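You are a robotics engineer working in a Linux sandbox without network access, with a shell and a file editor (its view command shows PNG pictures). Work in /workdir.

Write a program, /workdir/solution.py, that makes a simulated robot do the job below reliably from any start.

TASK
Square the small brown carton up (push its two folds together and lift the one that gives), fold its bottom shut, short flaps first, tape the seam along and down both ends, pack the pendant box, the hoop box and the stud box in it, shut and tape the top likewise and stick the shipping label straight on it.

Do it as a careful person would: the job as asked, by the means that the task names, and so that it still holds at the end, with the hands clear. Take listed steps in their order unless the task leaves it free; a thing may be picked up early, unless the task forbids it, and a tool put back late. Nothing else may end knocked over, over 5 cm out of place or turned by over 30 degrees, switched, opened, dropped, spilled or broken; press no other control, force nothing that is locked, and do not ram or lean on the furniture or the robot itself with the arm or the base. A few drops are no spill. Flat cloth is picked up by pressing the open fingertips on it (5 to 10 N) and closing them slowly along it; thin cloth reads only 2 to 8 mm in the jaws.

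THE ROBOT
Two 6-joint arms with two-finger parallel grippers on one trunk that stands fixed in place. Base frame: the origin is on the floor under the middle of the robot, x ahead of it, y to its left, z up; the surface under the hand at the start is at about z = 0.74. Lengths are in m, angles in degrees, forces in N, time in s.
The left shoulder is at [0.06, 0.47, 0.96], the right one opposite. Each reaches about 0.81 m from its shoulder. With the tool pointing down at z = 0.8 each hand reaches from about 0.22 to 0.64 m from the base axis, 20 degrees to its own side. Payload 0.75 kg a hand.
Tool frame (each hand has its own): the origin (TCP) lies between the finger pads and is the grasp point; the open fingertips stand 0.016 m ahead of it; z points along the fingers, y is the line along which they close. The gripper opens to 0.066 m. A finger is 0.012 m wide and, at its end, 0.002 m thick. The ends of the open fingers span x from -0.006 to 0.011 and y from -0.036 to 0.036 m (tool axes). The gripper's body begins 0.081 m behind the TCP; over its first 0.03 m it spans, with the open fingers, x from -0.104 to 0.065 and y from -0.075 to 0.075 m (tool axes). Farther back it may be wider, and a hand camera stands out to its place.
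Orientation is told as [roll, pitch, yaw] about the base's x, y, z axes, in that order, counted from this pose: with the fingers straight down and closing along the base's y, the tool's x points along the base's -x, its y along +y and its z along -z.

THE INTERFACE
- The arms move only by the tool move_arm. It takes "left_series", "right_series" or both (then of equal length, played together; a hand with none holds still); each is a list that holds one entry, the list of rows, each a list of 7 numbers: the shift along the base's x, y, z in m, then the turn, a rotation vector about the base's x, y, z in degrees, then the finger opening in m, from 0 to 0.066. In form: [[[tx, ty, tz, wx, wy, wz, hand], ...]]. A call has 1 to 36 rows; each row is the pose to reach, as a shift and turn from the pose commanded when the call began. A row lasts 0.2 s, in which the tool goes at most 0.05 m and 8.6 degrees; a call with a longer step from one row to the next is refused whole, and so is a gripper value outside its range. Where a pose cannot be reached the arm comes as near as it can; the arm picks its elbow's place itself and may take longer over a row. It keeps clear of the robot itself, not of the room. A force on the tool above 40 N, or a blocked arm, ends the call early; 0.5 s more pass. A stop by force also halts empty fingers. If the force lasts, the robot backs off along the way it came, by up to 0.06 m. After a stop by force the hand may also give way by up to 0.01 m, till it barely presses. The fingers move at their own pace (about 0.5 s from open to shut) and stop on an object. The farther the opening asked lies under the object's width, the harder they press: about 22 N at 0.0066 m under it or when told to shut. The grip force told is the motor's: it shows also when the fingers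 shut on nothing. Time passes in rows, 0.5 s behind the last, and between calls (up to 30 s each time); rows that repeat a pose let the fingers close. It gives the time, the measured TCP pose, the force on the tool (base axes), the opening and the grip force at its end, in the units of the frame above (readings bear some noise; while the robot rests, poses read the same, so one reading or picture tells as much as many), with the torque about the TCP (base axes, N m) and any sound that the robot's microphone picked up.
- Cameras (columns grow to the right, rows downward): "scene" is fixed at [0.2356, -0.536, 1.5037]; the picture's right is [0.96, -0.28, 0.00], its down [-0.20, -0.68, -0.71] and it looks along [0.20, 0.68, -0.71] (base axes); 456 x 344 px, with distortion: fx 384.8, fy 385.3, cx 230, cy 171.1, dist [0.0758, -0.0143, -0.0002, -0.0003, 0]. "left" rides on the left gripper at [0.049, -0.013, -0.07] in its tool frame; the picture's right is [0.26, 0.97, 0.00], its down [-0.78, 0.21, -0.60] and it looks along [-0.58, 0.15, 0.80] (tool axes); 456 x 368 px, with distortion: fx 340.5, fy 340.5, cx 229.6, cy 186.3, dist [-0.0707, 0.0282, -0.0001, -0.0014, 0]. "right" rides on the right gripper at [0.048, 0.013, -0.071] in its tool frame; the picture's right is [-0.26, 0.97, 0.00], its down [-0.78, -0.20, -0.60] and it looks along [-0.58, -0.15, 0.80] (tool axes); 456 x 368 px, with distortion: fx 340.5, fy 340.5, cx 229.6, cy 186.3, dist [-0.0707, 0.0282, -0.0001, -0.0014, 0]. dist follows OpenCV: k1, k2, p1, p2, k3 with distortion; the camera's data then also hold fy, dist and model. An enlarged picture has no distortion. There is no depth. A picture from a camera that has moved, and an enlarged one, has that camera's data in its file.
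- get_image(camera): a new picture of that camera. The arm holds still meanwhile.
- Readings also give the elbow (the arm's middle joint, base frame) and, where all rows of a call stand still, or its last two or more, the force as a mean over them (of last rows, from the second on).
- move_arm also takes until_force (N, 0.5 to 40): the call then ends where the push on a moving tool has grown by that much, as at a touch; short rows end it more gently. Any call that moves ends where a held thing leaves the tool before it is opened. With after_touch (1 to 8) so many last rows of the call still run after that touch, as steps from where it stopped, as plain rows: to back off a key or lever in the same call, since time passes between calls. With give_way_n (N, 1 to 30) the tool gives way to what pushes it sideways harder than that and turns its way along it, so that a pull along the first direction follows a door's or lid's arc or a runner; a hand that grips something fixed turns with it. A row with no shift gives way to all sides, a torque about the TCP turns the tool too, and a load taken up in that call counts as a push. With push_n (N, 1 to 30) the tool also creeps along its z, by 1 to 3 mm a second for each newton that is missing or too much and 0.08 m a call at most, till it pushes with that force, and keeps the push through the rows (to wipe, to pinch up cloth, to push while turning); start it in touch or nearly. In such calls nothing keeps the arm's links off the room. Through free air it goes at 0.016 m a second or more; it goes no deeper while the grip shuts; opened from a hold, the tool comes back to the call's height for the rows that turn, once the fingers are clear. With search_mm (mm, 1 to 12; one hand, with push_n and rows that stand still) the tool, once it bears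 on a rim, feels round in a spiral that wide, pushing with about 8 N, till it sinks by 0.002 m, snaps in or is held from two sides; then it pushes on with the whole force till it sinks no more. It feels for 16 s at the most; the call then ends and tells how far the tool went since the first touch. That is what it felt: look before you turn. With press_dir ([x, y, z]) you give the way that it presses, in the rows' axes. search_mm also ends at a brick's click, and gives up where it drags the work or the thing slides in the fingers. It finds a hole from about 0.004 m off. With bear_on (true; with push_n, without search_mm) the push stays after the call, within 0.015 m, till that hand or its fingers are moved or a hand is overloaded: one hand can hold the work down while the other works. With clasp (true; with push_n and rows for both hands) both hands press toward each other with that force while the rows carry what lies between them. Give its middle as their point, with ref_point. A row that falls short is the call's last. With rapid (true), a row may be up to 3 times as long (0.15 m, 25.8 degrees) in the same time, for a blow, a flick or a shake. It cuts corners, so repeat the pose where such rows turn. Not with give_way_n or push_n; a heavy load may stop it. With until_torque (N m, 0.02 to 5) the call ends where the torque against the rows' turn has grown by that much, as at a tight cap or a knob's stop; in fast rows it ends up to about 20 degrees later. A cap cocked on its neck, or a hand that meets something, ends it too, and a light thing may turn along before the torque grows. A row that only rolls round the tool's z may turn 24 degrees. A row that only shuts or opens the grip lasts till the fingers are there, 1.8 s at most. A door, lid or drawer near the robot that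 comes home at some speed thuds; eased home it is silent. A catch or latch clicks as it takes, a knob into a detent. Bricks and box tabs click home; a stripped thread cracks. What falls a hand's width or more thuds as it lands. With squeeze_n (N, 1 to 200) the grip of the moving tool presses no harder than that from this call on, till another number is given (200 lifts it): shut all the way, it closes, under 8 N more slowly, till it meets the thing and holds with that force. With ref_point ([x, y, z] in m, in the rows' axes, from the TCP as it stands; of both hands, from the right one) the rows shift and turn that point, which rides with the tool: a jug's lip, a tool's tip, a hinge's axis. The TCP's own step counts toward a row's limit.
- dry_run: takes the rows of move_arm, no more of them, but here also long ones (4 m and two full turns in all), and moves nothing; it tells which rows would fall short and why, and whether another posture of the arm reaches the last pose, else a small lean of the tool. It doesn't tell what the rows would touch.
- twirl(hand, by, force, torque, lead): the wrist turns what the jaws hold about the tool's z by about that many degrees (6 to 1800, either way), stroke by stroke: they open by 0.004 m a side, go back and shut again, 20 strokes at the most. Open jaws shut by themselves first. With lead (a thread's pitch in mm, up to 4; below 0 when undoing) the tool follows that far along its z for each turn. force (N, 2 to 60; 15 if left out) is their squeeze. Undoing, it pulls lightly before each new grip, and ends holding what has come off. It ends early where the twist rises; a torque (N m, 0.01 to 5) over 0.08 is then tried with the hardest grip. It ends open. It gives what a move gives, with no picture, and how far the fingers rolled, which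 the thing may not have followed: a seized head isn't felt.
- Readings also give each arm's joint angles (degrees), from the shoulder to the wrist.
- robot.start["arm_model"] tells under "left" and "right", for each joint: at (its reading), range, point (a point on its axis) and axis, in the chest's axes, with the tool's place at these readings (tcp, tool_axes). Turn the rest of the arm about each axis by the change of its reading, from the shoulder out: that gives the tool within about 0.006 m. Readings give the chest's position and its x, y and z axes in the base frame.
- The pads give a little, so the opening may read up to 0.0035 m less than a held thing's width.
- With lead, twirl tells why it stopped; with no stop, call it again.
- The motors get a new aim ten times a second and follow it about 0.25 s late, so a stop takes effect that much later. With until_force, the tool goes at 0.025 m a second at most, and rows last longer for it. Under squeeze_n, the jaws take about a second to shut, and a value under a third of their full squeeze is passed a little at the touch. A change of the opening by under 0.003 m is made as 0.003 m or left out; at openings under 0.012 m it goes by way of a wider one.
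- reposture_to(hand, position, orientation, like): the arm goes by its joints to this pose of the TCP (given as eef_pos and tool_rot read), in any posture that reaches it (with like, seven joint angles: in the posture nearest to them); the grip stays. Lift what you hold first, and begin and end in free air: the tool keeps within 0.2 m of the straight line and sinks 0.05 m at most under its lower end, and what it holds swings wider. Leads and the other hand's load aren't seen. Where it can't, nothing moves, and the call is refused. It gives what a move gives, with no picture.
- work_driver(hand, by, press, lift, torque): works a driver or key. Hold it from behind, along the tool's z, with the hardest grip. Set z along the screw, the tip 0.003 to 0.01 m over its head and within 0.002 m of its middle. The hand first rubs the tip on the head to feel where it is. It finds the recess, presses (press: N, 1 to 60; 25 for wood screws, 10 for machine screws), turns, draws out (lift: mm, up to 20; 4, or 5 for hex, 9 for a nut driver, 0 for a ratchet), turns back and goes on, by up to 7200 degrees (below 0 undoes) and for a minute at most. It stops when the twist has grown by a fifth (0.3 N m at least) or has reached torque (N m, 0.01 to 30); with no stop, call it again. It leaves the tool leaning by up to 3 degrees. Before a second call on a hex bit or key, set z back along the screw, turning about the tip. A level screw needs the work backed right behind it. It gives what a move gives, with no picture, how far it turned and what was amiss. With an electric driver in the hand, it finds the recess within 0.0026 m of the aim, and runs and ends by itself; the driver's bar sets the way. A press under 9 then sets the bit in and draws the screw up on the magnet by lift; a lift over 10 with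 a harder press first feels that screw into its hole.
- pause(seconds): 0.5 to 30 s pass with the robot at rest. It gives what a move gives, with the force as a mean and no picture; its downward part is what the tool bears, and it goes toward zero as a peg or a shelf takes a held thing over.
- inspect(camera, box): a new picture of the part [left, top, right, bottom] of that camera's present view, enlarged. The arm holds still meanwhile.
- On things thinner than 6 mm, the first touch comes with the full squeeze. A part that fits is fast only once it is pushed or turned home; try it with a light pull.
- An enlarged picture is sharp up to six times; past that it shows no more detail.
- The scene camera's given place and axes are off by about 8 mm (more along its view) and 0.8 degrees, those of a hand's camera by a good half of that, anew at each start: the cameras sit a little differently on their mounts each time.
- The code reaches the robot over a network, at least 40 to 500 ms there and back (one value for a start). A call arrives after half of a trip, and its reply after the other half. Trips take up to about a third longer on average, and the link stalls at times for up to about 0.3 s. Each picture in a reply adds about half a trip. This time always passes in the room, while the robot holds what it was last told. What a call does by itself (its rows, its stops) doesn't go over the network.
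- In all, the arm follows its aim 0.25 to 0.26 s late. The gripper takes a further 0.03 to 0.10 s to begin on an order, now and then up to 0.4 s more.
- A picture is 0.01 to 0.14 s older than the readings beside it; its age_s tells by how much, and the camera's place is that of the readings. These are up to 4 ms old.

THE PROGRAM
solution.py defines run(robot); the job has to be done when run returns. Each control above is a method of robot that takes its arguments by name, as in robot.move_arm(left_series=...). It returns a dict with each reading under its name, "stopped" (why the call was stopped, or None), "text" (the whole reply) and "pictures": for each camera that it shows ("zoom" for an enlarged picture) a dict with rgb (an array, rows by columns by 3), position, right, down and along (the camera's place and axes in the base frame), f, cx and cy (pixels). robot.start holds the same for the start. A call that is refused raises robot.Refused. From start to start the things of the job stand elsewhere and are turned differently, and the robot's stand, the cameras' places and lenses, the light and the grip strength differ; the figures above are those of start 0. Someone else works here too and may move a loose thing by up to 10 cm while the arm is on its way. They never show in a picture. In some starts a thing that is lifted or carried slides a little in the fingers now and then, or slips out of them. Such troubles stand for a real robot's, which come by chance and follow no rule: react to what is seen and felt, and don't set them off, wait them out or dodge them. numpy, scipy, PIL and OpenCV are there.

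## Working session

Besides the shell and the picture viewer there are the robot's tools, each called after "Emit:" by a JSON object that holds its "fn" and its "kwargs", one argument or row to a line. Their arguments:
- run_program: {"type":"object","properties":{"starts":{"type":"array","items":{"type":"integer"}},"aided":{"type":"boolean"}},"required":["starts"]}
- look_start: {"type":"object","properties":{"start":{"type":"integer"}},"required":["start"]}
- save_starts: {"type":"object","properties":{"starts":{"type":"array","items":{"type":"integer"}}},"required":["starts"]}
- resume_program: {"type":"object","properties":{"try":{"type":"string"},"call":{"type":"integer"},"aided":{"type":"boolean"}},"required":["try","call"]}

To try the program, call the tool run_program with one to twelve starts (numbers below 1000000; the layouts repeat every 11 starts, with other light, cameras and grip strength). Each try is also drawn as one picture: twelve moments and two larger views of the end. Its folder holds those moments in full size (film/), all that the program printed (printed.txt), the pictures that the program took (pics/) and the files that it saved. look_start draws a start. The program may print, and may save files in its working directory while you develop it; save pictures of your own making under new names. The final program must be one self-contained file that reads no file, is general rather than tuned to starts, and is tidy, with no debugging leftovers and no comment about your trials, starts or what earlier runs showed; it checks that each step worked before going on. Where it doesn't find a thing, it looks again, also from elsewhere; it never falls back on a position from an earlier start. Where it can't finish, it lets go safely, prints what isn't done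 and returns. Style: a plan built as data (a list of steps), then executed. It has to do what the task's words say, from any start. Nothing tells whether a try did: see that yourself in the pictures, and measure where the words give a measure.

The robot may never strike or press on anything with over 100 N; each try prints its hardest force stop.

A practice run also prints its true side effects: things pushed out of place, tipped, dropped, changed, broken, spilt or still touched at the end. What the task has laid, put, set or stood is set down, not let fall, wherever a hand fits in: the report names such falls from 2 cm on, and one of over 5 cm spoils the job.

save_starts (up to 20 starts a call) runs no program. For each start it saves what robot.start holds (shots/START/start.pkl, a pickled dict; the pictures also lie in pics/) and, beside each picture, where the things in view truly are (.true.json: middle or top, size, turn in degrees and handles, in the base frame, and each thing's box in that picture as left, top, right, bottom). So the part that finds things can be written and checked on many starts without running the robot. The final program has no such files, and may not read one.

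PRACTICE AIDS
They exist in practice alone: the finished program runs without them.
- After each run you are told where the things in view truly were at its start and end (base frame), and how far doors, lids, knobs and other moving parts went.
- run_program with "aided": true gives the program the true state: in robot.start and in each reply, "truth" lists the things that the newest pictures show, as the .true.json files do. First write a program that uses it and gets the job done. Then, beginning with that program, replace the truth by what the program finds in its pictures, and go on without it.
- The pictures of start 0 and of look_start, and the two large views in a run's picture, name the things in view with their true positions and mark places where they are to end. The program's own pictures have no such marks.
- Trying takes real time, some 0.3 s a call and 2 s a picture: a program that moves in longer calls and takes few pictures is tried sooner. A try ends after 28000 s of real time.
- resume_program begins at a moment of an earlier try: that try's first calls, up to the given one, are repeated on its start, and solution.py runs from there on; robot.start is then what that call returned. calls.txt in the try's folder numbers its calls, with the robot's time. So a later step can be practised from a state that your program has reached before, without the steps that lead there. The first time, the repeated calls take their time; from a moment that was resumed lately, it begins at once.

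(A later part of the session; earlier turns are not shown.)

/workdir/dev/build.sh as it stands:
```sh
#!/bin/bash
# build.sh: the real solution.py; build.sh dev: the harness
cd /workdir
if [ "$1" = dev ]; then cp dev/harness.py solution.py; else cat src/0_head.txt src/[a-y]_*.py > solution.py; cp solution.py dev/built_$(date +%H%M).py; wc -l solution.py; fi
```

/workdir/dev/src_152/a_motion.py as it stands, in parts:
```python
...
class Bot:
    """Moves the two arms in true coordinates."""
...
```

View /workdir/pics/m.png

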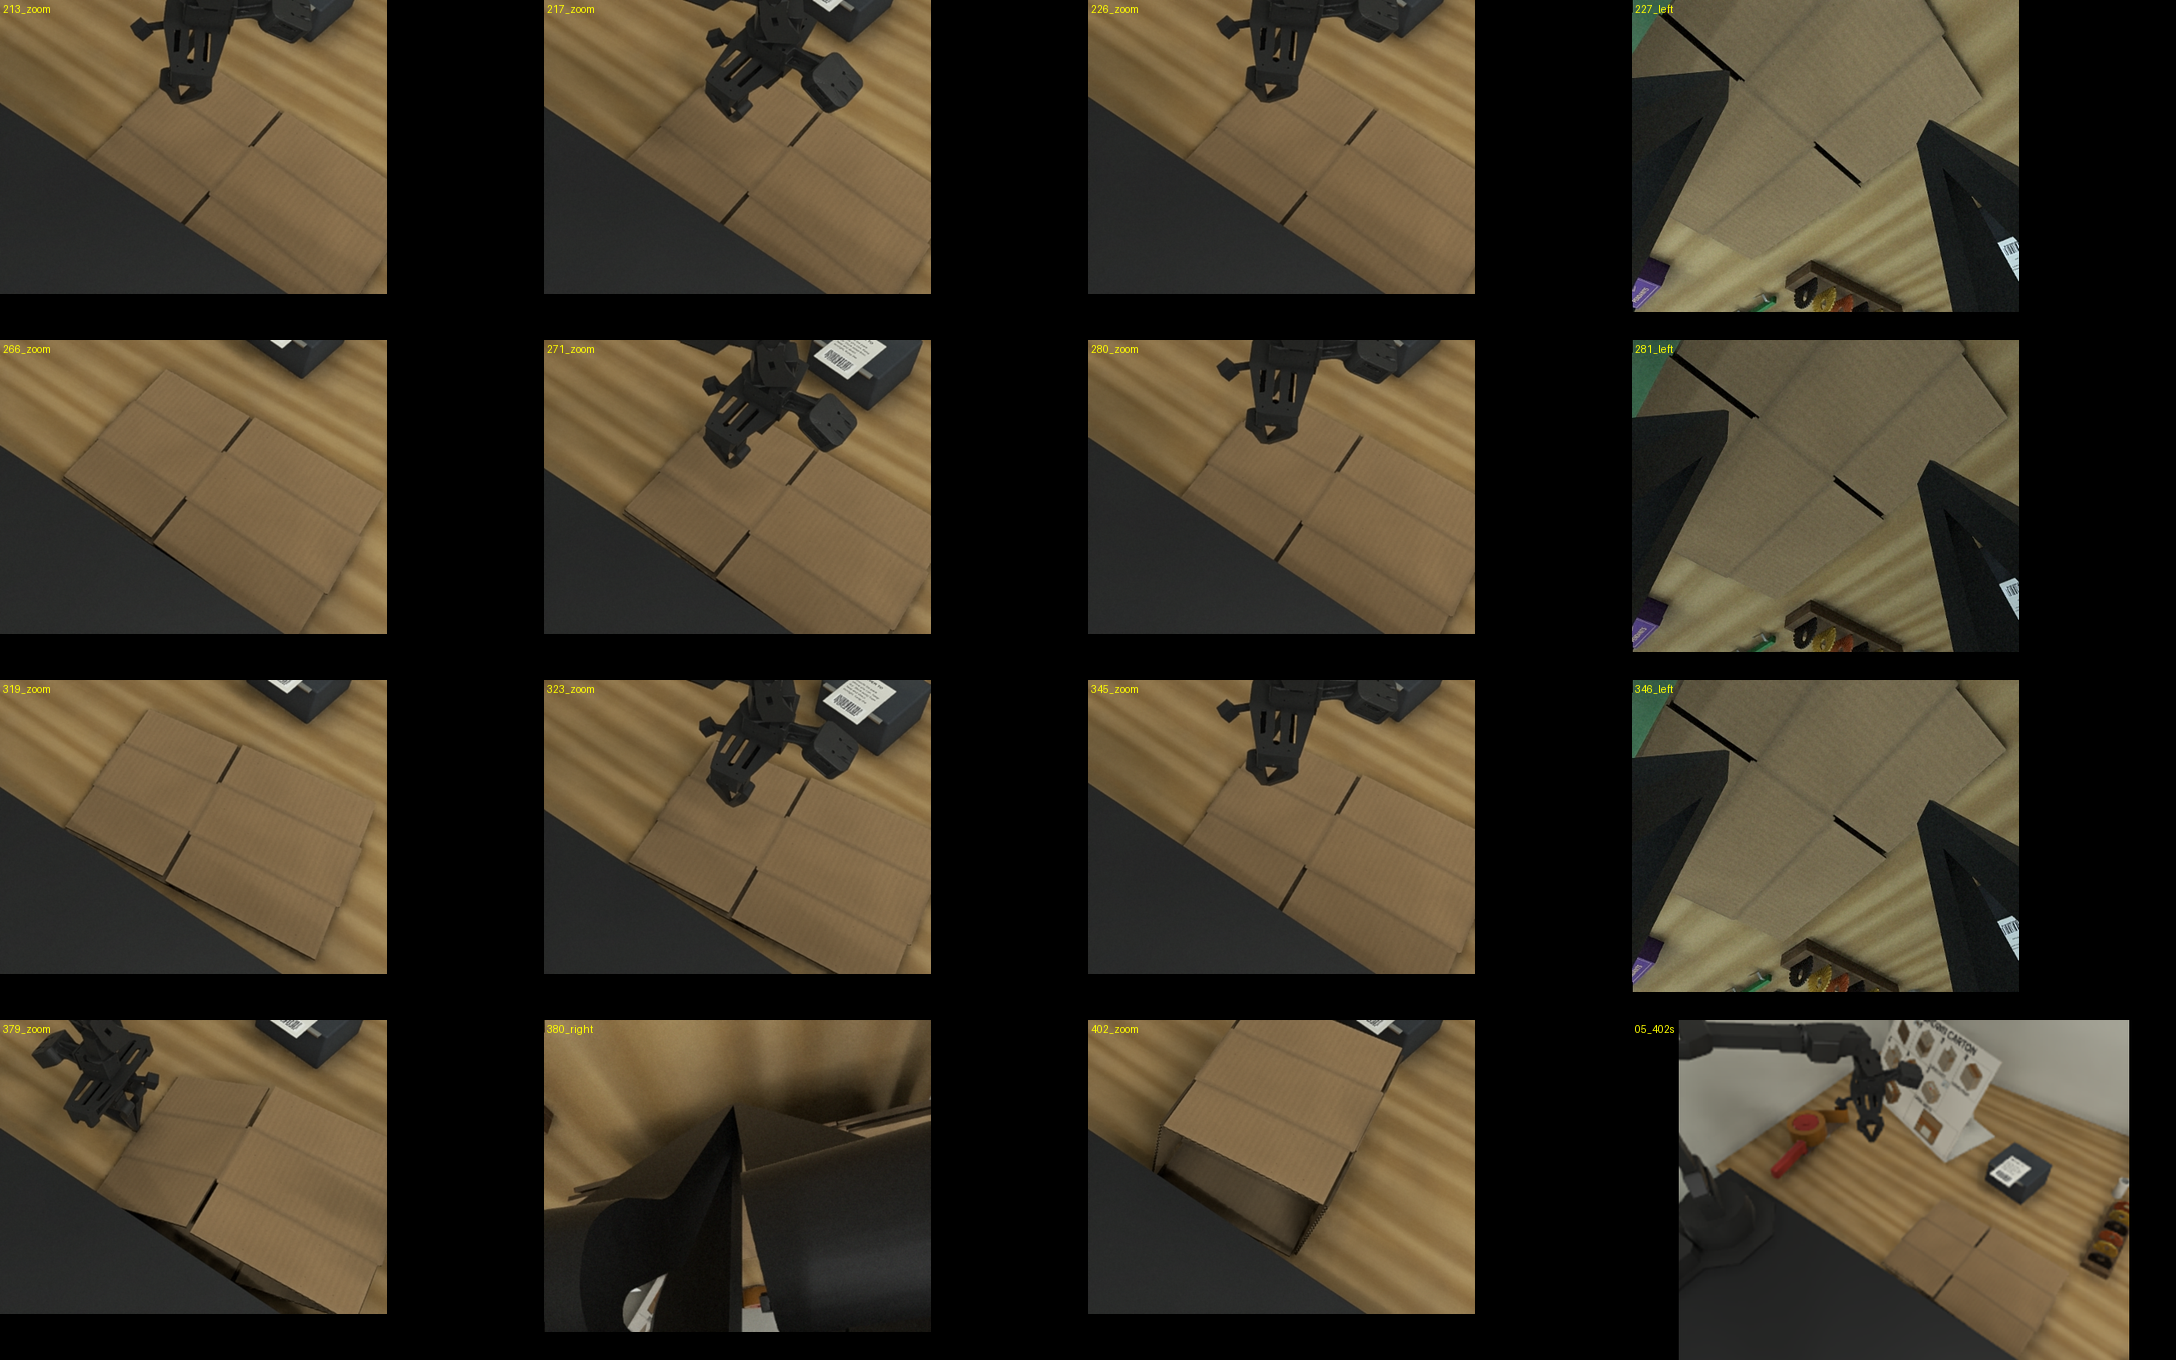

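```bash
cd /workdir && cat dev/harness.py; cat dev/aid.py; sed -n 1,400p src/a_motion.py | grep -n "def " 
```

```text
import sys; sys.path.insert(0,'/workdir/dev')
exec(open('/workdir/dev/aid.py').read())
exec(open('/workdir/dev/x.py').read())
"""practice aids: truth, marks, logs"""
import pickle, sys, glob, os, time, traceback
import numpy as np
np.set_printoptions(precision=3,suppress=True,linewidth=190)
for f in sorted(glob.glob('/workdir/src/[a-y]_*.py')): exec(compile(open(f).read(),f,'exec'))
from scipy.optimize import least_squares
class Dev: quiet=False; n=0; truth={}; gauge=(0,np.zeros(3)); data=[]; job=None; use_truth=(); finds=0; keep=True; verbose=(); show=(); tell=repr
def to_kin(t):
    t=dict(t); M=spin(Dev.gauge[0])
    for k in ('centre','top','pivot','handles'):
        if k in t: t[k]=np.array(t[k])@M.T+Dev.gauge[1]
    if 'axis' in t: t['axis']=M@t['axis']
    if 'yaw' in t: t['yaw']+=Dev.gauge[0]
    return t
def T_(name): return to_kin(Dev.truth[name])
_call=Bot.call
def call(s,name,**a):
    try: r=_call(s,name,**a)
    except Failed as e: print('   refused',Dev.n,name,str(e)[-60:],np.round(a.get('position',0),3),np.round(a.get('like',0))); raise
    Dev.n+=1
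    for t in r.get('truth') or []: Dev.truth[t['name'].replace('small brown ','')]=dict(t,n=Dev.n)
    for l in r['text'].split('\n'):
        if l and 'left_eef_pos' in r and not l.startswith(('left_','right_','time_s','chest','left joints allow','right joints allow','stopped: None','stops so far','taken')): print('   #',Dev.n,l[:130])
    return r
Bot.call=call
Hand.__repr__=lambda s:f"{s.side[0]} {s.pos} lag {np.round(s.lag*1000).astype(int)} F {np.round(s.force).astype(int)} w {s.width:.4f}"
def carton_from(truth):
    E={k[7:]:v for k,v in truth.items() if k.startswith('carton ') and 'pivot' in v}
    phi=[(180-v['now'] if k=='back wall' else v['now']) for k,v in E.items() if 'wall' in k]
    phi=phi[0] if phi else 90.
    c,s=cos(phi),sin(phi); a=np.array([0.1,0,0]); b=0.075*np.array([c,0,s]); v=np.array([0,1.,0]); n=np.array([s,0,-c])
    M={'right wall':(a-b,-v),'back wall':(a+b,-v),'left wall':(b-a,-v)}
    for nm,sg in (('bottom',-1),('top',1)):
        M[f'front {nm} flap']=(-b+sg*0.0457*v-[0,0,0.0015],sg*a/0.1); M[f'back {nm} flap']=(b+sg*0.0457*v+[0,0,0.002],-sg*a/0.1)
        M[f'left {nm} flap']=(-a+sg*0.0418*v-0.002*n,-sg*b/0.075); M[f'right {nm} flap']=(a+sg*0.0418*v+0.002*n,sg*b/0.075)
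    P=np.array([M[k][0] for k in E]); Q=np.array([E[k]['pivot'] for k in E])
    R=Rotation.align_vectors(np.vstack([Q-Q.mean(0),[0.03*np.array(E[k]['axis']) for k in E]]),np.vstack([P-P.mean(0),[0.03*M[k][1] for k in E]]))[0].as_matrix()
    return Q.mean(0)-R@P.mean(0),R,phi,{k:v['now'] for k,v in E.items() if 'flap' in k}
def true_carton():
    n=max(v['n'] for k,v in Dev.truth.items() if k.startswith('carton') and 'pivot' in v)
    return carton_from({k:to_kin(v) for k,v in Dev.truth.items() if v['n']>=n-2})
def true_values(th):
    if isinstance(th,Box): t=T_(th.name); return np.r_[t['centre'][:2],th.values[2]+wrap(t['yaw']-th.values[2],180)]
    if isinstance(th,Label): t=T_('shipping label'); return np.r_[t['centre'][:2],th.values[2]+wrap(t['yaw']+90-th.values[2],180)]
    if isinstance(th,Gun): t=T_('red tape gun'); return np.r_[(t['centre']+spin(t['yaw'])@[.0335,.01,0])[:2],t['yaw']]
    o,R,phi,fl=true_carton()
    if isinstance(th,Blank): return np.r_[(o-R@(0.075*np.array([cos(phi),0,sin(phi)])))[:2],heading(R[:,0]),phi]
    end='top' if R[2,1]>0 else 'bottom'; su=np.sign(R[:,0]@th.axes[:,0]); sn=np.sign(R[:,2]@np.cross(UP,su*R[:,0]))
    names=['left','right'][::int(su)]+['front','back'][::int(sn)]
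    return np.r_[o[:2],heading(su*R[:,0]),phi if su*sn>0 else 180-phi,[fl.get(f'{k} {end} flap',np.nan) for k in names]]
def C(tag='',look=True):
    """prints the true state of the carton"""
    if 'FAKE' in globals(): return
    if look and not Dev.quiet: Dev.job.bot.call('get_image',camera='scene')
    try: o,R,phi,fl=true_carton()
    except Exception: return print('  ',tag,'no truth')
    tip=np.degrees(np.arccos(abs(R[2]).max())); print(f" {tag} c",o,f'yaw {heading(R[:,0]):.0f}'+f' tip {tip:.0f}'*int(tip>1.5)+f' phi {phi:.0f}',' '.join(f"{k[0]}{k.split()[1][0].replace('b','B')}:{v:.0f}" for k,v in sorted(fl.items()) if abs(v)>2.5))
def Z(point,radius):
    if 'FAKE' not in globals(): Dev.job.eyes.zoom(np.array(point),radius)
def flat(v): return {k:(x.side if k=='hand' and x else x) for k,x in v.__dict__.items() if k not in('tones','slopes','hues')}
def watch(cls):
    inner=cls.update
    def update(th,views,*a,**k):
        before=dict(th.__dict__); t=time.process_time(); ok=inner(th,views,*a,**k)
        try: tv=true_values(th)
        except Exception: tv=None
        Dev.finds+=1
        if Dev.keep and len(views)<10: pickle.dump(dict(cls=type(th).__name__,before=before,views=[flat(v) for v in views],true=tv,found=th.values),open(f'find_{Dev.finds:03d}.pkl','wb'))
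        if len(views)<10:
            e='' if tv is None else np.round(np.nan_to_num(np.r_[(th.values-tv)[:2]*1000,wrap((th.values-tv)[2:])])).astype(int).tolist()
            print(f"  f{Dev.finds} {th.name[:6]} {''.join(v.hand.side[0] if v.hand else 's' for v in views)} q{th.quality:.2f}{'' if ok else ' NOT FOUND'}",th.values[:2],np.round(th.values[2:]).astype(int).tolist(),'err',e,f'{time.process_time()-t:.0f}s')
        if type(th).__name__ in Dev.use_truth and tv is not None: th.values=np.where(np.isnan(tv),th.values,tv); return True
        return ok
    cls.update=update
if 'FAKE' not in globals():
    watch(Thing); Label.update=(lambda u:lambda th,*a,**k:(u(th,*a,**k),len(a[0])<10 and Dev.truth and print('   refined',(th.values-true_values(th))*[1000,1000,1]))[0])(Label.update); _rf=Carton.read_fold
    def rf(th,v,k,*a):
        _rf(th,v,k,*a)
        try: print(f'  fold {k}: {th.folds[k]:.0f} true {true_values(th)[4+k]:.0f}')
        except Exception: print(f'  fold {k}: {th.folds[k]:.0f}')
    Carton.read_fold=rf
_play=Bot.play
def play_(s,tracks,*a,**o):
    ok=_play(s,tracks,*a,**o)
    st=[f for f in traceback.extract_stack() if '/src/' in f.filename]; names={f.name for f in st}
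    if names&set(Dev.verbose) and not names&{"touch","feel","settle","travel"} and 'FAKE' not in globals():
        f=[f for f in st if '/a_' not in f.filename][-1]; C(f'{Dev.n} {f.name[:6]}:{f.lineno} '+' '.join(map(Dev.tell,tracks))+' |')
    return ok
Bot.play=play_
_hop=Bot.hop; _mj=Bot.move_joints
def mj(s,h,goal):
    n=Dev.n; t=time.process_time(); q=h.q; _mj(s,h,goal)
    if time.process_time()-t>0.3 and 'plan' in Dev.show: print('   plan',[f.name for f in traceback.extract_stack() if '/src/' in f.filename][:2],h.side,q.round(),goal.round(),Dev.n-n,'hops %.1fs'%(time.process_time()-t))
Bot.move_joints=mj
def after(cls,name):
    inner=getattr(cls,name)
    def f(s,h,*a,**k):
        n=Dev.n; r=inner(s,h,*a,**k)
        if {f.name for f in traceback.extract_stack()}&set(Dev.verbose): C(f'{Dev.n} {name}({Dev.n-n}) {h} |')
        return r
    setattr(cls,name,f)
after(Bot,'touch'); after(Job,'feel'); after(Bot,'settle')
_pl=View.place
def pl(v,e):
    if not any(v is w for w in Dev.views): Dev.views=Dev.views[-3:]+[v]
    return _pl(v,e)
View.place=pl; Dev.views=[]
def draw(views,solids,name):
    out=[]
    for v in views:
        im=cv2.resize(v.rgb,None,fx=1.5,fy=1.5,interpolation=cv2.INTER_CUBIC)
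        for p in v.project(Edges(solids,v.eye,0.003).points(corners_of(solids))): cv2.circle(im,tuple(((p+.5)*1.5-.5).clip(-999,9999).round().astype(int)),1,(0,255,255),-1)
        out.append(cv2.copyMakeBorder(im,0,560-im.shape[0],0,0,0))
    cv2.imwrite(f'{name}_{Dev.n}.png',np.hstack(out)[...,::-1]); pickle.dump([flat(v) for v in views],open(f'{name}_{Dev.n}.pkl','wb'))
def G_(tag=''):
    """prints where the roller truly is"""
    if 'FAKE' in globals() or not Dev.truth: return
    J=Dev.job; hub,A=J.held_gun(); t=T_('red tape gun'); c=t['centre']; h=t['handles'][0]
    def res(x):
        R=turn(x)@A
        return np.r_[(c+R@[-0.0934,-0.017,0]-h)/0.0005,(np.degrees(np.arccos(R[2,2]))-t['tilt'])/0.4,wrap(heading(R[:,0])-t['yaw'])*np.hypot(R[0,0],R[1,0])/0.5,x/4]
    x=least_squares(res,np.zeros(3),loss='soft_l1').x; G=turn(x)@A; r=c+G@(ROLLER+[.0335,.01,0]); K=J.carton
    print('  ',tag,'roller',np.round(1000*(r-K.centre-0.006*UP)@K.axes).astype(int),'err',np.round(1000*(hub+A@ROLLER-r)@K.axes).astype(int),(-x@K.axes).round().astype(int),'th %.0f'%atan(G[:,0]@K.axes[:,0],-G[2,0]),'axis u,z',np.degrees(G[:,2]@K.axes)[[0,2]].round().astype(int))
if hasattr(Job,'sight_gun'):
    _sg=Job.sight_gun
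    def sg(s,v,sp):
        if 'FAKE' in globals(): return
        if len(v)>1 and not Dev.quiet:
            keep=s.gun_grip
            for w in v: _sg(s,[w],sp); G_('only %s'%('r' if w.hand else 's')); s.hold_gun(*keep)
        _sg(s,v,sp); draw(v,placed(GUN,*s.held_gun()),'gun'); G_('sight grip %s tau %.0f'%(s.gun_grip[0],atan(s.gun_grip[1][0,2],-s.gun_grip[1][2,2])))
    _tg=Job.take_gun
    def tg(s):
        _tg(s)
        if 'FAKE' not in globals() and not Dev.quiet: s.eyes.look(s.left); G_('taken, grip %.0f'%s.left.reading('grip_force'))
    Job.take_gun=tg; Job.sight_gun=sg; _roll=Job.roll
    def roll(s,*a):
        heard=_roll(s,*a)
        if Dev.quiet: hub,A=s.held_gun(); print('  ',Dev.n,np.round(a[-1],3),'F',s.left.force.round(),'est',np.round(1000*s.roller()).astype(int),'th %.0f'%atan(A[:,0]@s.carton.axes[:,0],-A[2,0]),'aside %.0f'%(1000*s.aside),repr(heard))
        elif 'roll' in Dev.show and 'FAKE' not in globals(): Z(s.on_carton(a[-1][0]*.8,0,0.05),0.2); G_(f'{Dev.n} {np.round(a[-1],3)} F {s.left.force.round()}'); s.hold and print('      right',s.right)
        return heard
    Job.roll=roll
KEYS=('command','way','sag','w','p','R','q','offset','load','taken')
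def freeze(x):
    if isinstance(x,(Thing,Block)): return ('obj',type(x).__name__,dict(x.__dict__))
    if isinstance(x,Hand): return ('hand',x.side)
    if isinstance(x,dict): return {k:freeze(v) for k,v in x.items()}
    if isinstance(x,tuple): return tuple(map(freeze,x))
    return x
def thaw(x,job):
    if isinstance(x,tuple) and x and isinstance(x[0],str) and x[0]=='obj': o=object.__new__(globals()[x[1]]); o.__dict__.update(x[2]); return o
    if isinstance(x,tuple) and x and isinstance(x[0],str) and x[0]=='hand': return getattr(job,x[1])
    if isinstance(x,dict): return {k:thaw(v,job) for k,v in x.items()}
    if isinstance(x,tuple): return tuple(thaw(v,job) for v in x)
    return x
def key(last): return '%.2f_%.4f_%.4f'%(last['time_s'],last['left_eef_pos'][0],last['right_eef_pos'][1])
def mark(job,k):
    pickle.dump(dict(k=k,dev={a:getattr(Dev,a) for a in('n','truth','gauge','finds')},errors=job.eyes.errors,blocks=freeze(B.blocks),job=freeze({a:v for a,v in job.__dict__.items() if a not in('bot','eyes','hands','left','right')}),**{h.side:{a:getattr(h,a) for a in KEYS} for h in B.hands}),open(f'mark_{k:02d}_{key(B.last)}.pkl','wb'))
def restore(job,f):
    d=pickle.load(open(f,'rb')); d['dev']['n']+=Dev.n
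    for a,v in d['dev'].items(): setattr(Dev,a,v)
    job.__dict__.update(thaw(d['job'],job)); job.bot.blocks=thaw(d['blocks'],job); job.eyes.errors=d['errors']; job.eyes.whole.place(d['errors'])
    for h in job.hands:
        h.__dict__.update(d[h.side])
        if not len(h.load): h.load=NOTHING
    for b in job.bot.blocks.values(): b.centre=np.atleast_2d(b.centre)[:,:2]; b.axes=b.axes[:2,:2]
    for n,b in job.boxes.items(): b.hue=BOX_HUES[n]
    job.left.taken=job.left.taken or (getattr(job,'gun_taken',None) if len(job.left.load) else None)
    return d['k']+1
def set_gauge(job):
    th=[*job.boxes.values(),job.label,job.gun,job.blank]; P=np.array([true_values(t) for t in th[:5]]); Q=np.array([t.values[:2] for t in th[:5]]); P=P[:,:2]
    a,b=P-P.mean(0),Q-Q.mean(0); ang=atan((a[:,0]*b[:,1]-a[:,1]*b[:,0]).sum(),(a*b).sum()); Dev.gauge=ang,np.r_[Q.mean(0)-spin(ang)[:2,:2]@P.mean(0),0]
    print('gauge %.1f'%ang,Dev.gauge[1],*[f'| {t.name[:4]} q{t.quality:.2f} {1000*norm((t.values-true_values(t))[:2]):.0f}mm {wrap((t.values-true_values(t))[2]):.0f}d' for t in th])
def run(robot):
    if 'FAKE' in globals(): return run_(robot)
    out=sys.stdout; sys.stdout=open('log.txt','w',buffering=1)
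    try: run_(robot)
    finally: sys.stdout=out; print(*[l[:200] for l in open('log.txt').read().split('\n') if l.startswith(('STOP','RETRY','END'))],sep='\n')
def run_(robot):
    job=Dev.job=Job(robot); first=0
    if robot.start['time_s']>0 and 'FAKE' not in globals():
        me=np.array([float(x) for x in key(robot.start).split('_')]); F=sorted(glob.glob('/workdir/runs/*/mark_[0-9]*.pkl'))[::-1]
        D=[abs((np.array([float(x) for x in f[:-4].split('_')[-3:]])-me)*[1,300,300]).sum() for f in F]
        print('resumed',F[int(np.argmin(D))][14:36],'%.2f'%min(D)); first=restore(job,F[int(np.argmin(D))]); first=FIRST or first
    k=first; tries={}
    while k<min(len(STEPS),UNTIL+1):
        try: getattr(job,STEPS[k][1])(*STEPS[k][2:])
        except Exception as e:
            st=STEPS[k][0]; tries[st]=tries.get(st,0)+1; end=not isinstance(e,Failed) or tries[st]>=Dev.attempts or 'FAKE' in globals()
            print('STOP' if end else 'RETRY',Dev.n,STEPS[k][1:],repr(e)[:130],*[f'{os.path.basename(f.filename)[0]}:{f.lineno}' for f in traceback.extract_tb(e.__traceback__)[1:] if '/src/' in f.filename]); C()
            if end: return
            job.let_go()
            k=[s[0] for s in STEPS].index(st); continue
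        if k==0:
            if Dev.truth: set_gauge(job)
            print('edge %.3f'%job.edge,'tip',job.label.tip[:2],'leaflet %.2f display %.2f'%(job.bot.blocks['leaflet'].centre[0,0]-.25,job.bot.blocks['display'].centre[0,0]-.2))
        mark(job,k)
        if STEPS[k][1] in('pack','stick_label') and 'FAKE' not in globals() and Dev.truth: C(); (B_ if STEPS[k][1]=='pack' else L_)()
        k+=1
    print('END t %.0f'%job.bot.last['time_s'])
STEPS=[(n,*s) for n,(w,ss) in enumerate(PLAN) for s in ss]; Dev.attempts=3
def S_(name,nth=0): return [k for k,s in enumerate(STEPS) if s[1]==name][nth]
UNTIL=99; FIRST=None
def why(bot,hand,poses,ignore=(),margin=0.008):
    dense=densify([(poses[0][0],poses[0][1],0)],[poses],0.03,8)[0]; qs=hand.postures(*poses[0][:2])
    if not qs: print('   why: no ik at first pose',poses[0][0])
    for q in qs:
        path=np.array(hand.follow(q,dense)); m,r=hand.balls(path)
        c={n:(round(1000*d.min()),*map(int,np.unravel_index(d.argmin(),d.shape))) for n,b in bot.blocks.items() if n not in ignore for d in [b.distance(m)-r] if d.min()<margin}
        print('   why:',hand.side,len(path),'of',len(dense),'q',path.min(0).round(),path.max(0).round(),c)
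_tr=Bot.travel
def tr(s,h,poses,*a):
    if s.posture_for(h,poses,*a) is None: why(s,h,poses,*a)
    return _tr(s,h,poses,*a)
Bot.travel=tr
_ap=Bench.approach
def ap(s,thing,route,options,ignore=(),**k):
    if 'why' in Dev.show and s.choose(route,options,(thing.name,*ignore)) is None:
        for o in options[:4]: why(s.bot,o[0],route(*o),(thing.name,*ignore))
    return _ap(s,thing,route,options,ignore,**k)
Bench.approach=ap
def B_(tag=''):
    """prints the boxes in the carton's axes"""
    if 'FAKE' in globals(): return
    J=Dev.job; K=J.carton
    print('  ',tag,*[f"| {n[:4]} {np.round(1000*((t['centre']-at_height(K.centre,TABLE))@K.axes)).astype(int)} y{wrap(t['yaw']-K.values[2]-90,180):.0f} t{t['tilt']} a{Dev.n-t['n']}" for n in J.boxes for t in [T_(n)] if norm((t['centre']-K.centre)[:2])<.2])
def L_(tag=''):
    if 'FAKE' in globals(): return
    K=Dev.job.carton; t=T_('shipping label'); print('  ',tag,'label',np.round(1000*(t['centre']-K.centre-.006*UP)@K.axes).astype(int),'yaw %.1f'%wrap(t['yaw']+90-K.values[2],180),t['tilt'],t.get('foot_top_z'),'a',Dev.n-t['n'])
if 'FAKE' not in globals():
    _un=Job.unevenness
    def un(s): r=_un(s); print('   uneven %.2f'%r); return r
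    Job.unevenness=un
26:def turn(vector):
30:def turn_of(matrix):
34:def spin(angle):
39:def pitch(angle):
44:def cos(angle):
48:def sin(angle):
52:def atan(y, x):
56:def wrap(angle, period=360):
60:def norm(vector):
64:def unit(vector):
68:def heading(vector):
72:def toward(angle):
76:def at_height(point, z):
80:def arc(angle, along, radius):
85:def frame(z, x):
91:def tilt(course, lean, roll=0):
96:def by_tip(tip, axes, opening=None):
118:    def __init__(self, bot, side):
132:    def reading(self, name):
136:    def width(self):
140:    def force(self):
144:    def q_read(self):
148:    def pose_read(self):
152:    def pos(self):
156:    def rot(self):
160:    def lag(self):
163:    def chain(self, q):
169:    def fk(self, q):
173:    def postures(self, p, axes):
188:    def follow(self, q, poses):
199:    def pressing(self, pose, force, point):
208:    def balls(self, q):
220:    def halt(self):
225:    def aim(self, q, way):
228:    def trim(self):
234:def densify(start, poses, step, swing):
253:    def __init__(self, centre, size, top, yaw=0):
256:    def distance(self, points):
264:    def __init__(self, robot):
269:    def call(self, name, **arguments):
279:    def play(self, tracks, step=0.035, swing=6.5, free=False, **options):
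303:    def rows(hand, poses):
317:    def go(self, hand, *poses, **options):
320:    def fly(self, hand, *poses, **options):
323:    def shift(self, hand, vector, **options):
326:    def grip(self, hand, opening, **options):
329:    def settle(self, goals, most=0.02):
335:    def track(self, hand, poses, most=0.015, **options):
342:    def clearance(self, hand, q, ignore=()):
347:    def apart(self, hand, q):
353:    def posture_for(self, hand, poses, ignore=(), margin=0.008):
366:    def travel(self, hand, poses, ignore=(), margin=0.008):
375:    def move_joints(self, hand, goal):
378:        def room(q):
385:        def score(corners):
391:        def search(count):
```

```bash
cd /workdir; grep -l -E "lift_fold|overbend" runs/*/printed.txt | while read f; do grep -H -E "^(lift_fold|overbend)" $f | cut -c1-190; done | tail -30
```

```text
runs/118_start1008/printed.txt:overbend: the carton has sprung back
runs/132_start1019/printed.txt:lift_fold: stopped in row 20 (right hand): the arm was blocked (hand on something outside); the commanded pose is now the measured one
runs/156_start1071/printed.txt:lift_fold: stopped in row 19 (right hand): the force on the tool passed its limit at 43 N (the readings are from after the stop); the commanded pose is now the
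runs/156_start1071/printed.txt:lift_fold: stopped in row 20 (right hand): the arm was blocked (hand on something outside); the commanded pose is now the measured one
runs/156_start1072/printed.txt:lift_fold: the carton is not to be seen
```

```bash
cd /workdir && sed -n 100,345p src/a_motion.py; cat > dev/x.py <<'E'
UNTIL=S_('lift_fold'); Dev.attempts=1
Dev.verbose=('lift_fold',)
_go=Bot.go
def go(s,h,*poses,**o):
    if len(poses)==8 and traceback.extract_stack()[-2].name=='lift_fold':
        for p in poses: _go(s,h,p,**o); print('      left',Dev.job.left); Z(Dev.job.blank.centre+[0,-0.08,0.05],0.2)
    else: return _go(s,h,*poses,**o)
Bot.go=go
E
dev/build.sh dev
```

```text
# ---------------------------------------------------------------- arms

JOINTS = [0, 1, 3, 4, 5, 6]                         # the readings that belong to real joints
UPPER_ARM, FOREARM, WRIST = (0.0596, 0.3), 0.3, 0.1997
LAG = np.array([.25, .68, .55, .22, .18, .35])      # degrees that friction holds each joint back
STIFFNESS = np.array([55, 300, 265, 48, 48, 10])  # N m for each radian
# Balls that fill the hand, in the tool's axes: x, y, z and radius. The first six move with the fingers.
GRIPPER = np.array([(0, 0, .008, .008), (0, 0, .008, .008), (.004, -.002, -.022, .012), (.004, .002, -.022, .012),
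                    (.008, -.007, -.052, .015), (.008, .007, -.052, .015), (0, -.057, -.095, .02), (0, .057, -.095, .02),
                    (0, 0, -.1, .035), (.046, 0, -.082, .022), (-.095, 0, -.118, .026), (-.055, 0, -.135, .022),
                    (0, 0, -.15, .036), (0, 0, -.2, .04)])
NOTHING = np.zeros((0, 4))


class Hand:
    """One arm. p, R, w and q are what is wanted of it, pos and rot where it truly is."""

    def __init__(self, bot, side):
        self.bot, self.side = bot, side
        self.sign = 1 if side == 'left' else -1
        model = bot.last['arm_model'][side]
        self.shoulder = np.add(model['point'][1], bot.last['chest position'])
        self.limits = np.array(model['range'])[JOINTS] + [2, -2]
        self.offset = np.zeros(6)       # true joint angles less their readings
        self.sag = np.zeros(6)          # readings less the command, at rest
        self.way = np.zeros(6)          # the sense in which each joint last turned
        self.load = NOTHING             # balls that fill what the hand holds
        self.taken = None               # the poses by which it took up a box or the gun, and its joint angles at the last
        self.w = float(np.clip(self.width, 0, OPEN))
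        self.halt()

    def reading(self, name):
        return np.array(self.bot.last[f'{self.side}_{name}'])

    @property
    def width(self):
        return self.reading('gripper_width')

    @property
    def force(self):
        return self.reading('ft_force')

    @property
    def q_read(self):
        return self.reading('joint angles')[JOINTS]

    @property
    def pose_read(self):
        return self.reading('eef_pos'), Rotation.from_euler('xyz', self.reading('tool_rot'), True).as_matrix() @ DOWN

    @property
    def pos(self):
        return self.pose_read[0] + self.fk(self.q_read + self.offset)[0] - self.fk(self.q_read)[0]

    @property
    def rot(self):
        return self.fk(self.q_read + self.offset)[1]

    @property
    def lag(self):
        return self.pos - self.p

    def chain(self, q):
        base = spin(-self.sign * q[0])
        elbow = self.shoulder + base @ pitch(q[1]) @ [UPPER_ARM[0], 0, UPPER_ARM[1]]
        fore = base @ pitch(q[1] + q[2])
        return elbow, elbow + FOREARM * fore[:, 2], fore @ spin(-self.sign * q[3]) @ pitch(q[4]) @ spin(-self.sign * q[5])

    def fk(self, q):
        _, wrist, axes = self.chain(q)
        return wrist + WRIST * axes[:, 2], axes

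    def postures(self, p, axes):
        """The joint angles that reach a pose."""
        d = p - WRIST * axes[:, 2] - self.shoulder
        upper, kink = np.hypot(*UPPER_ARM), atan(*UPPER_ARM)
        c = (d @ d - upper ** 2 - FOREARM ** 2) / (2 * upper * FOREARM)
        if not -0.88 < c < 0.995:
            return []
        bend = np.degrees(np.arccos(c))
        lift = atan(np.hypot(d[0], d[1]), d[2]) - atan(FOREARM * sin(bend), upper + FOREARM * c) - kink
        m = (spin(heading(d)) @ pitch(lift + bend + kink)).T @ axes
        a, b, g = atan(m[1, 2], m[0, 2]), atan(np.hypot(m[0, 2], m[1, 2]), m[2, 2]), atan(m[2, 1], -m[2, 0])
        both = [np.array([-self.sign * heading(d), lift, bend + kink,
                          wrap(k - self.sign * a), s * b, wrap(k - self.sign * g)]) for k, s in ((0, 1), (180, -1))]
        return [q for q in both if np.all((q > self.limits[:, 0]) & (q < self.limits[:, 1]))]

    def follow(self, q, poses):
        """The joint angles along a path, as far as the arm gets without a change of posture."""
        path = []
        for pose in poses:
            near = [s for s in self.postures(pose[0], pose[1]) if abs(s - q).max() < 50]
            if not near:
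                break
            q = near[0]
            path.append(q)
        return path

    def pressing(self, pose, force, point):
        """The pose to aim at, so that the soft arm stands at a pose and pushes with a force at a point."""
        q = min(self.postures(*pose[:2]), key=lambda q: abs(q - self.q).max(), default=None)
        if q is None:
            return pose
        lever = (point - pose[0]) @ pose[1]
        moved = np.array([p + axes @ lever for p, axes in map(self.fk, q + np.degrees(np.eye(6) / 1000))])
        return (*self.fk(q + np.degrees(1000 * (moved - point) @ force / STIFFNESS)), *pose[2:])

    def balls(self, q):
        """Balls that fill the forearm, the hand and its load: their middles for each row of joint angles, and radii."""
        q = np.atleast_2d(q) * [-self.sign, 1, 1, -self.sign, 1, -self.sign]
        upper, fore = (Rotation.from_euler('ZY', np.c_[q[:, 0], bend], True) for bend in (q[:, 1], q[:, 1] + q[:, 2]))
        elbow = self.shoulder + upper.apply([UPPER_ARM[0], 0, UPPER_ARM[1]])
        arm = elbow[:, None] + fore.apply(UP)[:, None] * np.linspace(0, FOREARM, 7)[:, None]
        held = np.vstack([GRIPPER, self.load]) + [0, 0, WRIST, 0]
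        held[:6, 1] += np.tile([-0.5, 0.5], 3) * self.width
        axes = (fore * Rotation.from_euler('ZYZ', q[:, 3:], True)).as_matrix()
        hand = arm[:, -1:] + held[:, :3] @ axes.transpose(0, 2, 1)
        return np.concatenate([hand, arm[:, :-1]], 1), np.r_[held[:, 3], [0.035] * 6]

    def halt(self):
        """Takes the place where the arm stands for its command."""
        self.command, self.way = self.pose_read, np.zeros(6)
        self.p, self.R, self.q = self.pos, self.rot, self.q_read + self.offset

    def aim(self, q, way):
        return q - self.offset + LAG * way - self.sag

    def trim(self):
        """At rest in free air, what is left between the wanted and the reached angles is sag."""
        if abs(self.q[4]) > 8:
            self.sag = np.clip(self.sag + self.q_read + self.offset - self.q, -4, 4)


def densify(start, poses, step, swing):
    """Fills in rows between poses for one or both hands; None keeps the value before."""
    now, rows = list(start), []
    for k in range(max(map(len, poses))):
        goals = [[a if b is None else b for a, b in itertools.zip_longest(c, track[min(k, len(track) - 1)])]
                 for c, track in zip(now, poses)]
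        turns = [turn_of(g[1] @ c[1].T) for c, g in zip(now, goals)]
        n = max(max(norm(g[0] - c[0]) / step, norm(t) / swing) for c, g, t in zip(now, goals, turns))
        n = max(1, int(np.ceil(n - 1e-6)))
        for f in np.arange(1, n + 1) / n:
            rows.append([(c[0] + (g[0] - c[0]) * f, turn(t * f) @ c[1], c[2] + (g[2] - c[2]) * f)
                         for c, g, t in zip(now, goals, turns)])
        now = goals
    return list(zip(*rows))


class Block:
    """One or more upright boxes that the arms keep clear of."""

    def __init__(self, centre, size, top, yaw=0):
        self.centre, self.half, self.top, self.axes = np.atleast_2d(centre)[:, :2], np.array(size) / 2, top, spin(yaw)[:2, :2]

    def distance(self, points):
        beside = abs((points[..., None, :2] - self.centre) @ self.axes) - self.half
        return np.maximum(beside.max(-1), points[..., 2:] - self.top).min(-1)


class Bot:
    """Moves the two arms in true coordinates."""

    def __init__(self, robot):
        self.robot, self.last, self.heard = robot, robot.start, ''
        self.left, self.right = self.hands = Hand(self, 'left'), Hand(self, 'right')
        self.blocks = {'table': Block((1, 0), (1.7, 3), TABLE), 'stand': Block((0, 0), (0.356, 1.3), 0.833)}

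    def call(self, name, **arguments):
        try:
            reply = getattr(self.robot, name)(**arguments)
        except self.robot.Refused as refusal:
            raise Failed(f'{name} is refused: {refusal}') from None
        if 'left_eef_pos' in reply:
            self.last = reply
        self.heard += ' '.join(re.findall(r'heard: (.*)', reply['text']))
        return reply

    def play(self, tracks, step=0.035, swing=6.5, free=False, **options):
        """Takes one or both hands through poses (place, axes, opening)."""
        hands = list(tracks)
        dense = densify([(h.p, h.R, h.w) for h in hands], [tracks[h] for h in hands], step, swing)
        rows = {h: self.rows(h, poses) for h, poses in zip(hands, dense)}
        for first in range(0, len(dense[0]), 36):
            part = {h: rows[h][first:first + 36] for h in hands}
            series = {f'{h.side}_series': [[[*map(float, p - h.command[0]), *map(float, turn_of(R @ h.command[1].T)),
                                             float(np.clip(pose[2], 0, OPEN))] for (p, R), pose, *_ in part[h]]]
                      for h in hands}
            reply = self.call('move_arm', **series, **options)
            for h in hands:
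                h.command, (h.p, h.R, h.w), h.q, h.way = part[h][-1]
            if reply['stopped'] or any('out of reach' in key for key in reply):
                row = re.search(r'row (\d+)', reply['stopped'] or '')
                for h in hands:
                    h.w = part[h][min(int(row[1]), len(part[h])) - 1 if row else -1][1][2]
                    h.halt()
                raise Failed(reply['stopped'] or 'a hand falls short of its aim')
        if free:
            for h in hands:
                h.trim()

    @staticmethod
    def rows(hand, poses):
        path = hand.follow(hand.q, poses)
        if len(path) < len(poses):
            raise Failed(f'the {hand.side} hand cannot reach {np.round(poses[len(path)][0], 3)}')
        rows, last, way, (p, axes) = [], hand.q, hand.way, hand.command
        for pose, q in zip(poses, path):
            way, last = np.clip(way + (q - last) / 0.06, -1, 1), q
            goal = hand.fk(hand.aim(q, way))
            shift, swing = goal[0] - p, turn_of(goal[1] @ axes.T)
            p = p + shift * min(1, 0.049 / (norm(shift) + 1e-9))
            axes = turn(swing * min(1, 8.4 / (norm(swing) + 1e-9))) @ axes
            rows.append(((p, axes), pose, q, way))
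        return rows

    def go(self, hand, *poses, **options):
        self.play({hand: poses}, **options)

    def fly(self, hand, *poses, **options):
        self.play({hand: poses}, free=True, **options)

    def shift(self, hand, vector, **options):
        self.go(hand, (hand.p + vector,), **options)

    def grip(self, hand, opening, **options):
        self.go(hand, (None, None, opening), **options)

    def settle(self, goals, most=0.02):
        """Aims beyond the goals till the hands are truly there."""
        for _ in range(3):
            if max(norm(h.pos - goal) for h, goal in goals.items()) > 0.0015:
                self.play({h: [(goal + np.clip(h.p - h.pos, -most, most),)] for h, goal in goals.items()})

    def track(self, hand, poses, most=0.015, **options):
        """Goes from pose to pose, making up at each for what the hand fell short at the one before."""
        lead = np.zeros(3)
        for p, *rest in poses:
            self.go(hand, (p + lead, *rest), **options)
            lead = np.clip(lead - 0.8 * (hand.pos - p), -most, most)

    def clearance(self, hand, q, ignore=()):
        """For each row of joint angles, the distance from the things round the arm."""
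        middles, radii = hand.balls(q)
        return np.min([block.distance(middles) - radii for name, block in self.blocks.items() if name not in ignore], (0, 2))
```

Emit:
{"fn": "run_program", "kwargs": {
  "starts": [1071,1019],
  "aided": true
}}

```text
start 1071: the program ran to its end; ended at 403 s after 255 calls; force stops 1, the hardest at 44 N; side effects: order carton right is still touched; order carton left is still touched; picture: runs/157_start1071/film.png
truly, at the start (base frame, m): pendant box middle [0.44, 0.081, 0.757], turned 13.0 degrees; small brown carton inside top [0.391, 0.392, 0.818], turned -127.0 degrees; hoop box middle [0.287, -0.03, 0.757], turned 49.0 degrees; stud box middle [0.482, -0.109, 0.757], turned 145.0 degrees; shipping label middle [0.594, 0.053, 0.815], turned -101.0 degrees; small brown carton left bottom flap middle [0.374, 0.436, 0.748], turned to 0.0 degrees (shut 90.0, open 0.0); small brown carton front bottom flap middle [0.356, 0.418, 0.742], turned to 0.0 degrees (shut 90.0, open 0.0); small brown carton left wall middle [0.438, 0.388, 0.748], turned to 2.0 degrees (shut 90.0, open 0.0); small brown carton back bottom flap middle [0.266, 0.298, 0.751], turned to 0.0 degrees (shut 90.0, open 0.0); small brown carton left top flap middle [0.502, 0.341, 0.748], turned to 0.0 degrees (shut 90.0, open 0.0); small brown carton back wall middle [0.334, 0.248, 0.751], turned to 178.0 degrees (shut 90.0, open 0.0); small brown carton front top flap middle [0.49, 0.318, 0.742], turned to 0.0 degrees (shut 90.0, open 0.0); small brown carton right wall middle [0.318, 0.228, 0.744], turned to 2.0 degrees (shut 90.0, open 0.0); red tape gun middle [0.404, 0.604, 0.769], turned 10.0 degrees; small brown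 carton back top flap middle [0.401, 0.198, 0.751], turned to 0.0 degrees (shut 90.0, open 0.0); black fan pendant middle [0.505, -0.215, 0.77], turned -90.0 degrees
truly, at the end (base frame, m): small brown carton middle [0.341, 0.068, 0.778], turned -91.0 degrees; pendant box middle [0.316, -0.382, 0.757], turned 90.0 degrees; small brown carton inside top [0.302, 0.097, 0.85], turned -91.0 degrees; shipping label middle [0.594, 0.053, 0.815], turned -101.0 degrees; small brown carton left wall middle [0.342, 0.094, 0.775], turned to 2.0 degrees (shut 90.0, open 0.0); small brown carton right wall middle [0.339, -0.094, 0.845], turned to 2.0 degrees (shut 90.0, open 0.0); small brown carton back wall middle [0.34, -0.068, 0.842], turned to 178.0 degrees (shut 90.0, open 0.0); small brown carton left top flap middle [0.421, 0.093, 0.775], turned to 0.0 degrees (shut 90.0, open 0.0); small brown carton right top flap middle [0.419, -0.094, 0.845], turned to -0.0 degrees (shut 90.0, open 0.0); small brown carton left bottom flap middle [0.262, 0.095, 0.775], turned to 0.0 degrees (shut 90.0, open 0.0); small brown carton right bottom flap middle [0.259, -0.092, 0.845], turned to 0.0 degrees (shut 90.0, open 0.0); small brown carton front top flap middle [0.425, 0.067, 0.778], turned to 0.1 degrees (shut 90.0, open 0.0); small brown carton back top flap middle [0.423, -0.069, 0.842], turned to 0.0 degrees (shut 90.0, open 0.0); small brown carton front bottom flap middle [0.257, 0.069, 0.778], turned to 0.1 degrees (shut 90.0, open 0.0); small brown carton back bottom flap middle [0.256, -0.067, 0.842], turned to 0.0 degrees (shut 90.0, open 0.0); black fan pendant middle [0.505, -0.215, 0.77], turned -90.0 degrees
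truly, parts that move: small brown carton left bottom flap turns from 90 (shut) to 0 (open) degrees: 0 at the start, 0 to 0 on the way, 0 at the end; small brown carton front bottom flap turns from 90 (shut) to 0 (open) degrees: 0 at the start, 0 to 0.1 on the way, 0.1 at the end; small brown carton left wall turns from 90 (shut) to 0 (open) degrees: 2 at the start, 2 to 2 on the way, 2 at the end; small brown carton back bottom flap turns from 90 (shut) to 0 (open) degrees: 0 at the start, 0 to 0 on the way, 0 at the end; small brown carton left top flap turns from 90 (shut) to 0 (open) degrees: 0 at the start, 0 to 0 on the way, 0 at the end; small brown carton back wall turns from 90 (shut) to 0 (open) degrees: 178 at the start, 178 to 178 on the way, 178 at the end; small brown carton front top flap turns from 90 (shut) to 0 (open) degrees: 0 at the start, 0 to 0.1 on the way, 0.1 at the end; small brown carton right wall turns from 90 (shut) to 0 (open) degrees: 2 at the start, 2 to 2 on the way, 2 at the end
STOP 254 ('lift_fold',) Failed('stopped in row 2 (right hand): the force on the tool passed its limit at 44 N (the readings are from after the stop); the  g:90 a:318 a:297

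start 1019: the program ran to its end; ended at 369 s after 253 calls; force stops 0; side effects: order carton left is still touched; picture: runs/157_start1019/film.png
truly, at the start (base frame, m): pendant box middle [0.26, -0.044, 0.757], turned 0.0 degrees; small brown carton inside top [0.33, 0.275, 0.818], turned -90.0 degrees; hoop box middle [0.549, 0.082, 0.757], turned -180.0 degrees; stud box middle [0.413, -0.146, 0.757], turned 34.0 degrees; shipping label middle [0.563, -0.05, 0.815], turned -90.0 degrees; small brown carton right wall middle [0.37, 0.1, 0.744], turned to 2.0 degrees (shut 90.0, open 0.0); small brown carton back wall middle [0.37, 0.125, 0.751], turned to 178.0 degrees (shut 90.0, open 0.0); small brown carton back bottom flap middle [0.286, 0.125, 0.751], turned to 0.0 degrees (shut 90.0, open 0.0); small brown carton right top flap middle [0.45, 0.1, 0.744], turned to -0.0 degrees (shut 90.0, open 0.0); small brown carton back top flap middle [0.454, 0.125, 0.751], turned to 0.0 degrees (shut 90.0, open 0.0); small brown carton left wall middle [0.37, 0.3, 0.748], turned to 2.0 degrees (shut 90.0, open 0.0); small brown carton left bottom flap middle [0.29, 0.3, 0.748], turned to 0.0 degrees (shut 90.0, open 0.0); small brown carton front bottom flap middle [0.286, 0.275, 0.742], turned to 0.0 degrees (shut 90.0, open 0.0); label feeder middle [0.601, -0.05, 0.777], turned -90.0 degrees; small brown carton left top flap middle [0.45, 0.3, 0.748], turned to 0.0 degrees (shut 90.0, open 0.0); small brown carton front top flap middle [0.454, 0.275, 0.742], turned to 0.0 degrees (shut 90.0, open 0.0)
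truly, at the end (base frame, m): small brown carton middle [0.323, 0.058, 0.742], turned -84.0 degrees; pendant box middle [0.312, -0.48, 0.757], turned 91.0 degrees; small brown carton inside top [0.284, 0.053, 0.819], turned -84.0 degrees; hoop box middle [0.314, -0.373, 0.757], turned 91.0 degrees; stud box middle [0.317, -0.592, 0.757], turned 91.0 degrees; shipping label middle [0.563, -0.05, 0.815], turned -90.0 degrees; small brown carton left wall middle [0.32, 0.091, 0.779], turned to 26.7 degrees (shut 90.0, open 0.0); small brown carton left top flap middle [0.399, 0.1, 0.779], turned to 0.0 degrees (shut 90.0, open 0.0); small brown carton left bottom flap middle [0.24, 0.083, 0.779], turned to 0.0 degrees (shut 90.0, open 0.0); small brown carton front top flap middle [0.407, 0.066, 0.742], turned to 0.1 degrees (shut 90.0, open 0.0); small brown carton front bottom flap middle [0.24, 0.049, 0.742], turned to 0.1 degrees (shut 90.0, open 0.0); small brown carton right wall middle [0.341, -0.109, 0.776], turned to 26.7 degrees (shut 90.0, open 0.0); small brown carton back wall middle [0.337, -0.076, 0.813], turned to 153.3 degrees (shut 90.0, open 0.0); small brown carton right bottom flap middle [0.261, -0.118, 0.776], turned to -0.0 degrees (shut 90.0, open 0.0); small brown carton right top flap middle [0.42, -0.101, 0.776], turned to -0.0 degrees (shut 90.0, open 0.0); small brown carton back bottom flap middle [0.254, -0.084, 0.813], turned to 0.0 degrees (shut 90.0, open 0.0)
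truly, parts that move: small brown carton right wall turns from 90 (shut) to 0 (open) degrees: 2 at the start, 2 to 79.3 on the way, 26.7 at the end; small brown carton back wall turns from 90 (shut) to 0 (open) degrees: 178 at the start, 100.7 to 178 on the way, 153.3 at the end; small brown carton back bottom flap turns from 90 (shut) to 0 (open) degrees: 0 at the start, 0 to 0 on the way, 0 at the end; small brown carton right top flap turns from 90 (shut) to 0 (open) degrees: -0 at the start, -0 to -0 on the way, -0 at the end; small brown carton back top flap turns from 90 (shut) to 0 (open) degrees: 0 at the start, 0 to 0 on the way, -0 at the end; small brown carton left wall turns from 90 (shut) to 0 (open) degrees: 2 at the start, 2 to 79.3 on the way, 26.7 at the end; small brown carton left bottom flap turns from 90 (shut) to 0 (open) degrees: 0 at the start, 0 to 0 on the way, 0 at the end; small brown carton front bottom flap turns from 90 (shut) to 0 (open) degrees: 0 at the start, 0 to 0.1 on the way, 0.1 at the end
END t 369
```

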